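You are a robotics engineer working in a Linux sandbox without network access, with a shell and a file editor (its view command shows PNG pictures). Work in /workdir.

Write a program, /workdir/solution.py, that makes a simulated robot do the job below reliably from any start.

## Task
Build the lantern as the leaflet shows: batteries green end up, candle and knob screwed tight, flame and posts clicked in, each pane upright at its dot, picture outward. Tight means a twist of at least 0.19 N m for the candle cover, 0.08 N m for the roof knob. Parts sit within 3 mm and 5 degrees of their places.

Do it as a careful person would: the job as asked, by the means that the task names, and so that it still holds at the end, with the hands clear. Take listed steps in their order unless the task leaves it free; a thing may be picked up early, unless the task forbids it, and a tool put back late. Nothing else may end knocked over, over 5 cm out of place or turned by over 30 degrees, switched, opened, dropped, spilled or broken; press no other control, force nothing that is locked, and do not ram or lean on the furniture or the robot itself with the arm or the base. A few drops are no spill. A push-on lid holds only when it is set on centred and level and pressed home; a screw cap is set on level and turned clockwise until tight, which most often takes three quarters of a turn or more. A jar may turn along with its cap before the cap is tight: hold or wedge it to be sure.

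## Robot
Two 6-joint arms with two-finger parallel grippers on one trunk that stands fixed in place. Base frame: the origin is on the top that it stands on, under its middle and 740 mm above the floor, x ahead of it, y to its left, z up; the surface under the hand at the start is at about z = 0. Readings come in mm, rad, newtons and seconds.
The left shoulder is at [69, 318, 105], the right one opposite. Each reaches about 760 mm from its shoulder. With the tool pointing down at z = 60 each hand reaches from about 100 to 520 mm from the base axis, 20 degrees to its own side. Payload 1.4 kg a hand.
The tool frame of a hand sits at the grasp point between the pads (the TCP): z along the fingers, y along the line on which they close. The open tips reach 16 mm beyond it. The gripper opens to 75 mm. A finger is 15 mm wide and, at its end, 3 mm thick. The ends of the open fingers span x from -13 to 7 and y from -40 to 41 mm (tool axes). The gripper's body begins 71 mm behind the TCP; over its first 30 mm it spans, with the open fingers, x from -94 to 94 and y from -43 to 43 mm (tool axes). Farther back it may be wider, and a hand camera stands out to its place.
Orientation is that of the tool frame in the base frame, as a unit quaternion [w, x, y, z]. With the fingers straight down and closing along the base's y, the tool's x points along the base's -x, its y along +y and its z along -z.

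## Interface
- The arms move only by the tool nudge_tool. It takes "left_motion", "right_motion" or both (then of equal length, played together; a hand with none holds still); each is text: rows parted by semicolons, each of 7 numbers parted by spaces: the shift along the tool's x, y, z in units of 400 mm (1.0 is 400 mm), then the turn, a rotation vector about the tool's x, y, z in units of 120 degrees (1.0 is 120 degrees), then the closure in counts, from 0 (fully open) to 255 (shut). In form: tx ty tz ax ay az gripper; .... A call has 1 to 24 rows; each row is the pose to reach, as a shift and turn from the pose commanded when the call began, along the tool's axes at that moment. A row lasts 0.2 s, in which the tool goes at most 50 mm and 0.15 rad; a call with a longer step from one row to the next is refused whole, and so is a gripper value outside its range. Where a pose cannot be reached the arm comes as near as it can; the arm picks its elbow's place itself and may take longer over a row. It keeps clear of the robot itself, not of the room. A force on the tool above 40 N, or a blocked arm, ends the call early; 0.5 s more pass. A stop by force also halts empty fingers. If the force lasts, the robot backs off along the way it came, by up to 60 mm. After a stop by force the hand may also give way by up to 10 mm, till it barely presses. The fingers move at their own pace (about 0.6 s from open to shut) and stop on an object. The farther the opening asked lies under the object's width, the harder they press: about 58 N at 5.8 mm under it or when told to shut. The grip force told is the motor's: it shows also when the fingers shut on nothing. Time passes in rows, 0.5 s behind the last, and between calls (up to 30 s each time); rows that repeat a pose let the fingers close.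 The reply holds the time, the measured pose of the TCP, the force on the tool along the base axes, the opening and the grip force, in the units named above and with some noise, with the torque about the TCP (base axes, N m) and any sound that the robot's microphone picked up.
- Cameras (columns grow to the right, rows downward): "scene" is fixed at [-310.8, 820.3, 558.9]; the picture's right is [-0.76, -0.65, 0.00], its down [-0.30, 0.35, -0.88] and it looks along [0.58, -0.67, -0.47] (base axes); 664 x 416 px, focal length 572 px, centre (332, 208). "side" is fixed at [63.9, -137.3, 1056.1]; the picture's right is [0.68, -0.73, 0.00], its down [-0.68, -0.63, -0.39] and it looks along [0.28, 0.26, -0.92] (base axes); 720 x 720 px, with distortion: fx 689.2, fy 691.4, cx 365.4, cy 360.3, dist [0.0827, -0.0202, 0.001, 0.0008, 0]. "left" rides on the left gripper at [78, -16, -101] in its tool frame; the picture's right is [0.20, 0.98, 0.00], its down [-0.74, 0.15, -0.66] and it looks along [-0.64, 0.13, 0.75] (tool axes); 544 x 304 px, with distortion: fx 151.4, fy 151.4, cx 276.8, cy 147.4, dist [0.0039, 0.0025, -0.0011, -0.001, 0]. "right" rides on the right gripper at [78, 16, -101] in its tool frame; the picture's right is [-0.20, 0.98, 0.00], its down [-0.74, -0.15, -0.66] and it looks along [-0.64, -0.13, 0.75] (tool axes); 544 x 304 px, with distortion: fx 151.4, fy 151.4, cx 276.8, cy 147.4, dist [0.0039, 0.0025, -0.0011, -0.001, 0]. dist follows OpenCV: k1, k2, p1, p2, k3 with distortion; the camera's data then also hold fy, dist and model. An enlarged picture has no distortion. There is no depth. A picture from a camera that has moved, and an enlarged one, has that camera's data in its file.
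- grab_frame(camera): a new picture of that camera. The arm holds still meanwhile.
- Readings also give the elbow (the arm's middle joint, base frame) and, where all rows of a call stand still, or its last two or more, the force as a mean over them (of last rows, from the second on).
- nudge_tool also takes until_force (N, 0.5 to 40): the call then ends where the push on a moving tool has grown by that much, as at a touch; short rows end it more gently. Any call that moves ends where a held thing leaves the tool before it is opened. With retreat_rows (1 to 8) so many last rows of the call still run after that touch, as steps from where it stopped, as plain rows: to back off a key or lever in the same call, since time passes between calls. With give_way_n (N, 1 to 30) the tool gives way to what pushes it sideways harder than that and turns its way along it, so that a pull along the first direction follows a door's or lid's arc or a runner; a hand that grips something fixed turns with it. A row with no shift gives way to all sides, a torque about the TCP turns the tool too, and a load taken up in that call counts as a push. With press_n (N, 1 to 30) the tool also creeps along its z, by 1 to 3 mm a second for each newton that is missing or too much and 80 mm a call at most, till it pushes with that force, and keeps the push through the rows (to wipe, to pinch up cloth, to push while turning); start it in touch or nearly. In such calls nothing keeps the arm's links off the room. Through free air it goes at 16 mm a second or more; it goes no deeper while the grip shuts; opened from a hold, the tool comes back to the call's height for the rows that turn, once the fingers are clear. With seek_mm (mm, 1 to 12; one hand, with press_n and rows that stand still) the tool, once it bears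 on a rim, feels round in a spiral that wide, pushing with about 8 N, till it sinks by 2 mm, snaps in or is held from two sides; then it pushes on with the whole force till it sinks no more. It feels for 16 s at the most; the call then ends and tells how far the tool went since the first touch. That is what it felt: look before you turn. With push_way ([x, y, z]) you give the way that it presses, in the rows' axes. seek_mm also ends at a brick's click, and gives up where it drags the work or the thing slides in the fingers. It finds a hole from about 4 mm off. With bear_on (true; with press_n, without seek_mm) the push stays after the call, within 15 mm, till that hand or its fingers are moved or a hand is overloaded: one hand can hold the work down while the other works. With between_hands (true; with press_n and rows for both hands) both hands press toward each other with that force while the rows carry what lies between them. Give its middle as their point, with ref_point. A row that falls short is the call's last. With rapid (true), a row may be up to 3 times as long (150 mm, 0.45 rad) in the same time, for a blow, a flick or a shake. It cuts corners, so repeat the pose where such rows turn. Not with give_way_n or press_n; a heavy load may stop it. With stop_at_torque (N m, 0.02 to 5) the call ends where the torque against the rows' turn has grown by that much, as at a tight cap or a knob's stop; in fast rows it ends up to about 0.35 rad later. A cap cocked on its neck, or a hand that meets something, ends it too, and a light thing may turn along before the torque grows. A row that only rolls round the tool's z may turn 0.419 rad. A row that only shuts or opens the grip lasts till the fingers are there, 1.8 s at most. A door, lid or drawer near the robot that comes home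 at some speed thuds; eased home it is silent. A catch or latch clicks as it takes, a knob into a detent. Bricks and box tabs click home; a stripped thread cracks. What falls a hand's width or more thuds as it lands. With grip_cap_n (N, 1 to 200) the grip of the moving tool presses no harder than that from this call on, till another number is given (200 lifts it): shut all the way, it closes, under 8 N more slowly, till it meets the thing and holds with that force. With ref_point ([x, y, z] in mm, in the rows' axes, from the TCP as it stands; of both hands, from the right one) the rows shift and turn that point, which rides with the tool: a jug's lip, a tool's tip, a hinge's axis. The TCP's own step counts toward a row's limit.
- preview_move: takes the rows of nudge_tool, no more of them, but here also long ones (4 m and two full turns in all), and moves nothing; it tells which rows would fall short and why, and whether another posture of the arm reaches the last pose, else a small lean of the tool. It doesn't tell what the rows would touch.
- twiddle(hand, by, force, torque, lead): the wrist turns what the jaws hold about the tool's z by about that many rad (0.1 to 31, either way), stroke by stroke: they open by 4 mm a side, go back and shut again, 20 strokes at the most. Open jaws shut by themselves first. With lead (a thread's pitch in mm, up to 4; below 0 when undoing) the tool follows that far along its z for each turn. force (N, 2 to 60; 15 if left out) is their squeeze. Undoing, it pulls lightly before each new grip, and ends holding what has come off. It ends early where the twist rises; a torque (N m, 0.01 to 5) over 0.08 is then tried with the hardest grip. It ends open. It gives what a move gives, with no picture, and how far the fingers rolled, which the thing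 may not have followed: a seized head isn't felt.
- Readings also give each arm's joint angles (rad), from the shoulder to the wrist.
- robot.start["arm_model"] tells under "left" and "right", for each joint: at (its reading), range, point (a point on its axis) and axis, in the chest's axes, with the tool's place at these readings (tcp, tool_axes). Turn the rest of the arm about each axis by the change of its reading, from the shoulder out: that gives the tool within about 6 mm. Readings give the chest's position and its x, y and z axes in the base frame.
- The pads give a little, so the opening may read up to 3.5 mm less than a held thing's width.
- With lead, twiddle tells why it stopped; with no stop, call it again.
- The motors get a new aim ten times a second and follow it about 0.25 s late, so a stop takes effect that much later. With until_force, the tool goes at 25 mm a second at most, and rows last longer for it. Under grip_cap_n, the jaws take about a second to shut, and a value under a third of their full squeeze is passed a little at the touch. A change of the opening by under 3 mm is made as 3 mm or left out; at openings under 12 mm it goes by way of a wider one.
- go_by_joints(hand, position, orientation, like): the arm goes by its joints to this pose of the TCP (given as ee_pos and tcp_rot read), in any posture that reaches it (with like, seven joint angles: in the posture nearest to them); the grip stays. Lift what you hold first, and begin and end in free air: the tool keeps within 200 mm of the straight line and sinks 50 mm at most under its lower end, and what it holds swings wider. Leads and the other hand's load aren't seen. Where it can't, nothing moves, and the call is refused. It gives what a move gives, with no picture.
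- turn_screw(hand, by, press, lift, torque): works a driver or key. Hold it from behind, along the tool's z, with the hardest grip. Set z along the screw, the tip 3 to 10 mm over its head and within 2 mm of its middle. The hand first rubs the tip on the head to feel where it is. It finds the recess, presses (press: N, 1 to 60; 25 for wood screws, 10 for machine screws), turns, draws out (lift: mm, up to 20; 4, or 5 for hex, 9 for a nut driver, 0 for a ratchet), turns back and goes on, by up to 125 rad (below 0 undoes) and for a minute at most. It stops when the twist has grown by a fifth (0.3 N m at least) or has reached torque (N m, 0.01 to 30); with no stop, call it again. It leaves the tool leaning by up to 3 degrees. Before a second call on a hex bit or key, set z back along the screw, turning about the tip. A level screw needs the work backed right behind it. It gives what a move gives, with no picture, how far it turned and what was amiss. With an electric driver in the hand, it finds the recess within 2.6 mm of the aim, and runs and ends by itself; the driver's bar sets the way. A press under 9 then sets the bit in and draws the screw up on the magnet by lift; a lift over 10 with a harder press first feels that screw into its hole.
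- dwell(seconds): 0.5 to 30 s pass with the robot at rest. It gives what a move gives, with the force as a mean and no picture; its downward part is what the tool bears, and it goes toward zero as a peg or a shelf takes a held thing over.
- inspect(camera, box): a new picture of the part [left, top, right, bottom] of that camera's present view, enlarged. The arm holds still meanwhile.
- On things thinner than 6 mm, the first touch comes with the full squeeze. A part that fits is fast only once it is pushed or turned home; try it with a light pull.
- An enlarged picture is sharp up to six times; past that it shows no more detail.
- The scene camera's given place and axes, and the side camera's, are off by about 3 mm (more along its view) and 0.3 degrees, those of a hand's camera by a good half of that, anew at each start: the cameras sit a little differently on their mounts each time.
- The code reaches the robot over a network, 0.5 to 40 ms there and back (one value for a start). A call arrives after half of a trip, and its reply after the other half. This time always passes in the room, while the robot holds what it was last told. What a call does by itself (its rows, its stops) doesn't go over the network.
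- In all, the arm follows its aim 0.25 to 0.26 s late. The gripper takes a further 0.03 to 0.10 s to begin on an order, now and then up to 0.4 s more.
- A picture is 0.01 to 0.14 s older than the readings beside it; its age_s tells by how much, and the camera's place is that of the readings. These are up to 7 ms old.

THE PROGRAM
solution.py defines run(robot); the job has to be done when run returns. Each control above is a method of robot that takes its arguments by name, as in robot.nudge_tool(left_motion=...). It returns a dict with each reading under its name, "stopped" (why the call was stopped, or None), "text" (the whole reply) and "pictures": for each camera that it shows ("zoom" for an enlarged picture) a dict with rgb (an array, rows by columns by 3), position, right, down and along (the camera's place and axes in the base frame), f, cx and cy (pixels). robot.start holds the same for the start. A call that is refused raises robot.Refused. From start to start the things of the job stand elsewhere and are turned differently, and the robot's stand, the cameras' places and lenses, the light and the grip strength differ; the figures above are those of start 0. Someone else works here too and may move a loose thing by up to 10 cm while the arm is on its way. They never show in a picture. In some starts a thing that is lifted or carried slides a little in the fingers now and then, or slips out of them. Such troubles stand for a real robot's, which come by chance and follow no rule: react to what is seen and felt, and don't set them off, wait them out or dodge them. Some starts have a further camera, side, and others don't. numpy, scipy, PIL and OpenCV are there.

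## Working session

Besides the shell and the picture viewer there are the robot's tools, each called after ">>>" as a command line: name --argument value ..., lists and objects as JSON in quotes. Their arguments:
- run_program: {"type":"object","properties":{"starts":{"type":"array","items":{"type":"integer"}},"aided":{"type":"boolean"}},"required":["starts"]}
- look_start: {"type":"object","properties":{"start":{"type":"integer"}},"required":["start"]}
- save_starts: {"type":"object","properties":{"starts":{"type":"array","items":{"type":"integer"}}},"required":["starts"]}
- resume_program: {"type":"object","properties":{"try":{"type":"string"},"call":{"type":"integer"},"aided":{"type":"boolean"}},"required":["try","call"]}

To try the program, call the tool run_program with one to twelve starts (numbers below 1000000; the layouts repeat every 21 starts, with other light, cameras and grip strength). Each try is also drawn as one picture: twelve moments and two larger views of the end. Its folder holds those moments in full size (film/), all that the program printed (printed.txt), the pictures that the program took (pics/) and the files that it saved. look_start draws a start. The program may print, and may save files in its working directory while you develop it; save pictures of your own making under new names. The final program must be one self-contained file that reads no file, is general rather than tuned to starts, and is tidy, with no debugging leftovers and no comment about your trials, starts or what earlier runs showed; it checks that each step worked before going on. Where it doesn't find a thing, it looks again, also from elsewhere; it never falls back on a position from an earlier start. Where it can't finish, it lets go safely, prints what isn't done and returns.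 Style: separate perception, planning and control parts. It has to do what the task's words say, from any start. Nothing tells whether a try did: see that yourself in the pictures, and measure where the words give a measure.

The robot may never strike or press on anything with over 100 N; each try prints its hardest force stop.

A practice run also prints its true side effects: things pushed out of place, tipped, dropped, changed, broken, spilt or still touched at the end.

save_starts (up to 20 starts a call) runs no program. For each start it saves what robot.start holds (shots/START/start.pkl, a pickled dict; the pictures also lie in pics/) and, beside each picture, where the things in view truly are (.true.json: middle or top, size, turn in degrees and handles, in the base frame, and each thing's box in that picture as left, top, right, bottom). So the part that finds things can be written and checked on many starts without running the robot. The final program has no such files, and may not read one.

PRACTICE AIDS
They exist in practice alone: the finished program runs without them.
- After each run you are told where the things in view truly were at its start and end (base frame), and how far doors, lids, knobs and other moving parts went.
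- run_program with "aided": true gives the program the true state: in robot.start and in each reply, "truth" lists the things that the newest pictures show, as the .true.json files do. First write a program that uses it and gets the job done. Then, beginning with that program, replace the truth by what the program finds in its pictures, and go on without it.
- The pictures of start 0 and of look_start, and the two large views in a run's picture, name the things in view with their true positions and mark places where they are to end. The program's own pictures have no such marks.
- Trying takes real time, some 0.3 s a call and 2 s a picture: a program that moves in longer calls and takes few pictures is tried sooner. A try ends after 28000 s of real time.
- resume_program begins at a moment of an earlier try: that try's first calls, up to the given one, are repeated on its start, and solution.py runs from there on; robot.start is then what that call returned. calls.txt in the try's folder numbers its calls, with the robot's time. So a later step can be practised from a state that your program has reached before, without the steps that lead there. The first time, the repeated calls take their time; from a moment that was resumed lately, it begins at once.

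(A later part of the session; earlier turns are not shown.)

View /workdir/view/a.png

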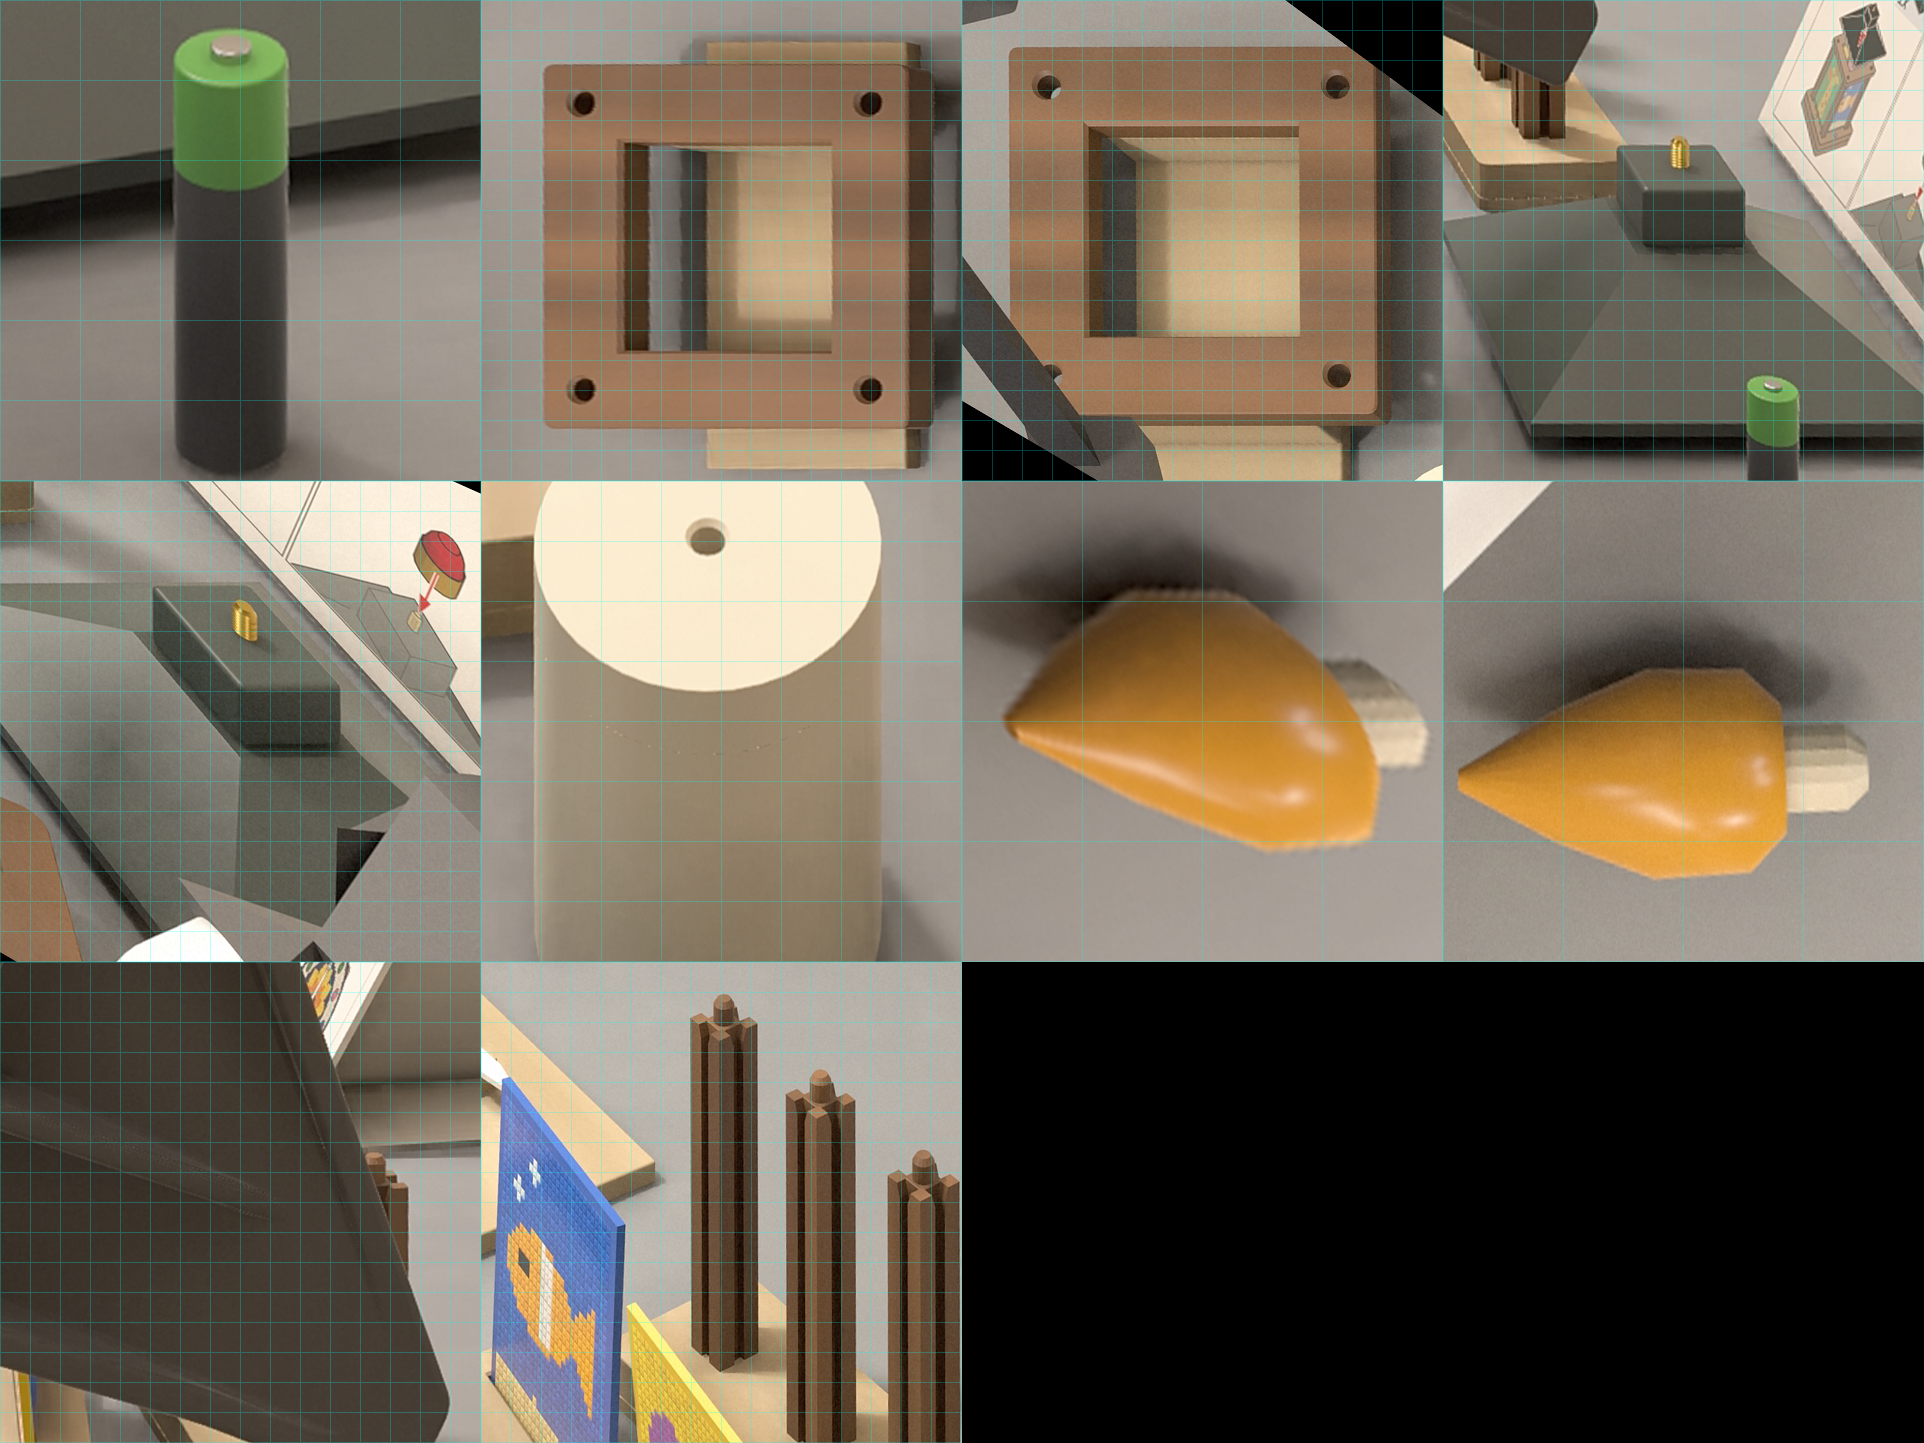

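```bash
cd /workdir && ls -la . src dev runs && cat dev/build.sh && cat src/a_geometry.py src/b_shape.py
```

```text
.:
total 44
drwxr-xr-x  9 agent agent 4096 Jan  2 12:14 .
drwxr-xr-x 22 root  root  4096 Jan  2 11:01 ..
drwxr-xr-x  2 agent agent 4096 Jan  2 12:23 dev
drwxr-xr-x  2 agent agent 4096 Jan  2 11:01 pics
drwxr-xr-x  8 agent agent 4096 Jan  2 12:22 runs
drwxr-xr-x 41 agent agent 4096 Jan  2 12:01 shots
-rw-r--r--  1 agent agent 3680 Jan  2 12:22 solution.py
drwxr-xr-x  2 agent agent 4096 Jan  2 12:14 src
drwxr-xr-x  3 agent agent 4096 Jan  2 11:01 start0
drwxr-xr-x  2 agent agent 4096 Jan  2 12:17 view

dev:
total 228
drwxr-xr-x 2 agent agent   4096 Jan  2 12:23 .
drwxr-xr-x 9 agent agent   4096 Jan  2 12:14 ..
-rwxr-xr-x 1 agent agent     51 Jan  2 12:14 build.sh
-rw-r--r-- 1 agent agent 138479 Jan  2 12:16 cal1.pkl
-rw-r--r-- 1 agent agent   1124 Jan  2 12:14 cal1.py
-rw-r--r-- 1 agent agent   2077 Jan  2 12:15 cal2.py
-rw-r--r-- 1 agent agent   2391 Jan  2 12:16 cal3.py
-rw-r--r-- 1 agent agent   3088 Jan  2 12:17 cal4.py
-rw-r--r-- 1 agent agent   2372 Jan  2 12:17 cal5.py
-rw-r--r-- 1 agent agent    551 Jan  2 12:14 draw.py
-rw-r--r-- 1 agent agent    526 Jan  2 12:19 grip1.py
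-rw-r--r-- 1 agent agent   1913 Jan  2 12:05 k0.py
-rw-r--r-- 1 agent agent  22589 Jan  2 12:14 lib.py
-rw-r--r-- 1 agent agent   1162 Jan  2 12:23 prof.py
-rw-r--r-- 1 agent agent   1607 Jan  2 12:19 reach.py
-rw-r--r-- 1 agent agent   1929 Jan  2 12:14 refine.py
-rw-r--r-- 1 agent agent    847 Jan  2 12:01 sheet.py
-rw-r--r-- 1 agent agent    278 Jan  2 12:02 truth.py
-rw-r--r-- 1 agent agent   1057 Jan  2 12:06 vz.py

runs:
total 32
drwxr-xr-x 8 agent agent 4096 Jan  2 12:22 .
drwxr-xr-x 9 agent agent 4096 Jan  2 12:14 ..
drwxr-xr-x 4 agent agent 4096 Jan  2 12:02 003_start1
drwxr-xr-x 4 agent agent 4096 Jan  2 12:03 004_start1
drwxr-xr-x 4 agent agent 4096 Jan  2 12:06 005_start1
drwxr-xr-x 4 agent agent 4096 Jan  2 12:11 006_start19
drwxr-xr-x 4 agent agent 4096 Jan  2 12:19 007_start36
drwxr-xr-x 4 agent agent 4096 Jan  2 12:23 008_start27

src:
total 36
drwxr-xr-x 2 agent agent  4096 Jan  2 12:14 .
drwxr-xr-x 9 agent agent  4096 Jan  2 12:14 ..
-rw-r--r-- 1 agent agent  3049 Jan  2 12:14 a_geometry.py
-rw-r--r-- 1 agent agent  7384 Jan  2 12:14 b_shape.py
-rw-r--r-- 1 agent agent  1165 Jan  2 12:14 c_parts.py
-rw-r--r-- 1 agent agent 10991 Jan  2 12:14 d_fit.py
#!/bin/bash
cd /workdir; cat src/*.py > dev/lib.py
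"""Builds the lantern kit with a two-armed robot.

Parts of this file: geometry, models of the parts and of the robot, perception,
planning, control, and the job itself.  Lengths are in mm and angles in rad;
a pose is a 4 x 4 matrix.
"""
import itertools
import math

import cv2
import numpy as np
from scipy.optimize import minimize
from scipy.spatial import ConvexHull
from scipy.spatial.transform import Rotation

# ============================================================================
# Geometry
# ============================================================================

DEG = math.pi / 180
UP = np.array([0.0, 0.0, 1.0])


def vec(*values):
    return np.array(values, float)


def unit(v):
    v = np.asarray(v, float)
    return v / (np.linalg.norm(v, axis=-1, keepdims=True) + 1e-12)


def norm(v):
    return float(np.linalg.norm(v))


def wrap(angle, period=2 * math.pi):
    return (angle + period / 2) % period - period / 2


def pose(rotation=None, position=None):
    T = np.eye(4)
    if rotation is not None:
        T[:3, :3] = rotation
    if position is not None:
        T[:3, 3] = position
    return T


def shift(x=0.0, y=0.0, z=0.0):
    return pose(None, (x, y, z))


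def turn_x(a):
    c, s = math.cos(a), math.sin(a)
    return np.array([[1, 0, 0, 0], [0, c, -s, 0], [0, s, c, 0], [0, 0, 0, 1.0]])


def turn_y(a):
    c, s = math.cos(a), math.sin(a)
    return np.array([[c, 0, s, 0], [0, 1, 0, 0], [-s, 0, c, 0], [0, 0, 0, 1.0]])


def turn_z(a):
    c, s = math.cos(a), math.sin(a)
    return np.array([[c, -s, 0, 0], [s, c, 0, 0], [0, 0, 1, 0], [0, 0, 0, 1.0]])


def inverse(T):
    return pose(T[:3, :3].T, -T[:3, :3].T @ T[:3, 3])


def apply(T, points):
    return np.asarray(points, float) @ T[:3, :3].T + T[:3, 3]


def rotation_of(rotvec):
    return cv2.Rodrigues(np.ascontiguousarray(rotvec, float))[0]


def rotvec_of(R):
    return Rotation.from_matrix(R[:3, :3]).as_rotvec()


def nudge_of(twist):
    """The pose for a shift and a rotation vector, given as six numbers."""
    return pose(rotation_of(twist[3:6]), twist[:3])


def twist_of(T):
    return np.concatenate([T[:3, 3], rotvec_of(T)])


def yaw_of(T):
    return math.atan2(T[1, 0], T[0, 0])


def tilt_of(T):
    return math.acos(np.clip(T[2, 2], -1, 1))


def standing(x, y, z=0.0, yaw=0.0):
    return shift(x, y, z) @ turn_z(yaw)


def along(axis, position=(0, 0, 0), hint=(1.0, 0.0, 0.0)):
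    """A pose whose z is this axis and whose x is near the hint."""
    z = unit(axis)
    y = np.cross(z, hint)
    if norm(y) < 1e-3:
        y = np.cross(z, np.roll(hint, 1) + 0.1)
    y = unit(y)
    return pose(np.column_stack([np.cross(y, z), y, z]), position)


def blend(A, B, share):
    """The pose this share of the way from A to B."""
    R = A[:3, :3] @ rotation_of(share * rotvec_of(A[:3, :3].T @ B[:3, :3]))
    return pose(R, A[:3, 3] + share * (B[:3, 3] - A[:3, 3]))


def gap_between(A, B):
    """Distance and angle between two poses."""
    return norm(A[:3, 3] - B[:3, 3]), norm(rotvec_of(A[:3, :3].T @ B[:3, :3]))


# ============================================================================
# Models: shapes
# ============================================================================

# Log brightness, log red/green and log blue/green against the table top, and their spreads.
MATERIALS = {
    "any": ((0.0, 0.0, 0.0), (99.0, 99.0, 99.0)),
    "brown": ((-0.45, 0.28, -0.23), (0.70, 0.14, 0.17)),
    "hollow": ((-1.50, 0.20, -0.15), (0.70, 0.25, 0.25)),
    "black": ((-0.90, -0.01, 0.02), (0.70, 0.10, 0.12)),
    "white": ((0.65, 0.00, 0.00), (0.45, 0.10, 0.12)),
    "wax": ((0.35, 0.00, -0.13), (0.55, 0.08, 0.11)),
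    "wood": ((0.15, 0.10, -0.30), (0.55, 0.09, 0.14)),
    "slate": ((-0.65, -0.11, -0.05), (0.60, 0.08, 0.10)),
    "lime": ((-0.15, -0.50, -0.60), (0.70, 0.22, 0.28)),
    "green": ((-0.30, -0.65, -0.42), (0.70, 0.30, 0.22)),
    "blue": ((-0.15, -0.30, 0.58), (0.70, 0.25, 0.27)),
    "pink": ((0.20, 0.48, 0.22), (0.70, 0.22, 0.16)),
    "yellow": ((0.05, 0.17, -1.00), (0.70, 0.15, 0.42)),
    "orange": ((0.10, 0.40, -0.95), (0.70, 0.18, 0.42)),
    "red": ((-0.45, 1.05, 0.10), (0.70, 0.42, 0.25)),
    "brass": ((-0.35, 0.25, -0.80), (0.85, 0.18, 0.40)),
}
MATERIAL_INDEX = {name: k for k, name in enumerate(MATERIALS)}
MATERIAL_MEAN = np.array([m for m, _ in MATERIALS.values()], np.float32)
MATERIAL_SPREAD = np.array([s for _, s in MATERIALS.values()], np.float32)


class Solid:
    """A convex body, as its corners and its bounding planes."""

    def __init__(self, corners):
        hull = ConvexHull(corners)
        self.corners = np.asarray(corners, float)[hull.vertices]
        self.planes = np.unique(hull.equations.round(6), axis=0)
        self.centre = (self.corners.min(0) + self.corners.max(0)) / 2
        self.radius = np.linalg.norm(self.corners - self.centre, axis=1).max()

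    def hides(self, eye, points, skin):
        """Which points lie behind this body, grown by skin, as seen from the eye."""
        start = self.planes[:, :3] @ eye + self.planes[:, 3] - skin
        slope = (points - eye) @ self.planes[:, :3].T
        with np.errstate(divide="ignore", invalid="ignore"):
            reach = -start / slope
        enter = np.where(slope < 0, reach, 0.0).max(1)
        leave = np.where(slope >= 0, reach, 1.0).min(1)
        return np.maximum(enter, 0.0) < np.minimum(leave, 1.0)

    def distance(self, points):
        """A lower bound of the points' distance from the body; negative inside."""
        return (points @ self.planes[:, :3].T + self.planes[:, 3]).max(-1)


def box_corners(x, y, z):
    return np.array(list(itertools.product(x, y, z)), float)


def ring(radius, z, centre=(0, 0), count=16):
    a = np.arange(count) * 2 * math.pi / count
    return np.column_stack([centre[0] + radius * np.cos(a), centre[1] + radius * np.sin(a), np.full(count, z)])


class Shape:
    """What a thing looks like: samples of its edges, round flanks, and convex bodies.

    An edge sample is a row of: point, tangent, and for each of its two faces the
    normal and the way that leads into that face; then the two materials.
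    """

    def __init__(self):
        self.samples = np.zeros((0, 20))
        self.flanks = []
        self.solids = []

    def body(self, corners):
        self.solids.append(Solid(corners))
        return self

    def add(self, points, tangent, normals, ways, materials):
        columns = [points, tangent, normals[0], ways[0], normals[1], ways[1]]
        rows = [np.broadcast_to(c, np.shape(points)) for c in columns]
        ids = np.broadcast_to([MATERIAL_INDEX[m] for m in materials], (len(points), 2))
        self.samples = np.vstack([self.samples, np.hstack(rows + [ids])])

    def sweep(self, outline, outward, profile, materials, skip=()):
        """Edges of a profile of (offset, z), listed with the body on its left, run round an outline."""
        tangent = np.cross(UP, outward)
        steps = unit(np.diff(np.array(profile, float), axis=0))
        for k in range(1, len(profile) - 1):
            if k in skip:
                continue
            ways = [sign * (outward * step[0] + UP * step[1]) for sign, step in ((-1, steps[k - 1]), (1, steps[k]))]
            normals = [outward * step[1] - UP * step[0] for step in steps[k - 1:k + 1]]
            points = outline + outward * profile[k][0] + UP * profile[k][1]
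            self.add(points, tangent, normals, ways, materials[k - 1:k + 1])
        return self

    def lathe(self, profile, materials, centre=(0, 0), count=24, skip=(), flanks=()):
        """A round form; the profile's offsets are radii."""
        outward = ring(1.0, 0.0, count=count)
        for k in flanks:
            self.flanks.append((vec(*centre, 0), profile[k], profile[k + 1], MATERIAL_INDEX[materials[k]]))
        return self.sweep(vec(*centre, 0), outward, profile, materials, skip)

    def oblong(self, half, profile, materials, centre=(0, 0), count=(8, 8), inset=0.0, skip=()):
        """A rectangular form; the profile's offsets add to the half sizes."""
        for axis, sign in itertools.product((0, 1), (-1, 1)):
            n = count[1 - axis]
            outline, outward = np.zeros((n, 3)), np.zeros((n, 3))
            outline[:, axis], outward[:, axis] = sign * half[axis], sign
            outline[:, 1 - axis] = (half[1 - axis] - inset) * ((np.arange(n) + 0.5) * 2 / max(n, 1) - 1)
            self.sweep(outline + vec(*centre, 0), outward, profile, materials, skip)
        return self

    def uprights(self, half, heights, material, centre=(0, 0), count=8):
        """The four upright edges of a block."""
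        for sx, sy in itertools.product((-1, 1), (-1, 1)):
            points = np.tile(vec(centre[0] + sx * half[0], centre[1] + sy * half[1], 0), (count, 1))
            points[:, 2] = heights[0] + (heights[1] - heights[0]) * (np.arange(count) + 0.5) / count
            self.add(points, UP, (vec(sx, 0, 0), vec(0, sy, 0)), (vec(0, -sy, 0), vec(-sx, 0, 0)), (material,) * 2)
        return self

    def edges(self, eye):
        """The edges that face the eye: points, tangents, ways into the inner face, both materials."""
        S = self.samples
        sight = unit(eye - S[:, 0:3])
        first, second = (sight * S[:, 6:9]).sum(1) > 0.03, (sight * S[:, 12:15]).sum(1) > 0.03
        keep = (first != second) | (first & (S[:, 18] != S[:, 19]))
        way = np.where(first[:, None], S[:, 9:12], S[:, 15:18])
        inner = np.where(first, S[:, 18], S[:, 19])
        outer = np.where(first & second, S[:, 19], 0)
        rows = [np.column_stack([S[:, 0:6], way, inner, outer])[keep]]
        for centre, (r0, z0), (r1, z1), material in self.flanks:
            e = eye - centre
            cosine = (r0 + (r1 - r0) / (z1 - z0) * (e[2] - z0)) / (math.hypot(e[0], e[1]) + 1e-9)
            if abs(cosine) < 0.98:
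                count = int(np.clip(abs(z1 - z0) / 2.5, 2, 14))
                share = ((np.arange(count) + 0.5) / count)[:, None]
                for sign in (-1, 1):
                    a = math.atan2(e[1], e[0]) + sign * math.acos(cosine)
                    out = vec(math.cos(a), math.sin(a), 0)
                    step = out * (r1 - r0) + UP * (z1 - z0)
                    rest = np.concatenate([unit(step), -out, [material, 0]])
                    rows.append(np.hstack([centre + out * r0 + UP * z0 + share * step, np.tile(rest, (count, 1))]))
        return np.vstack(rows)
```

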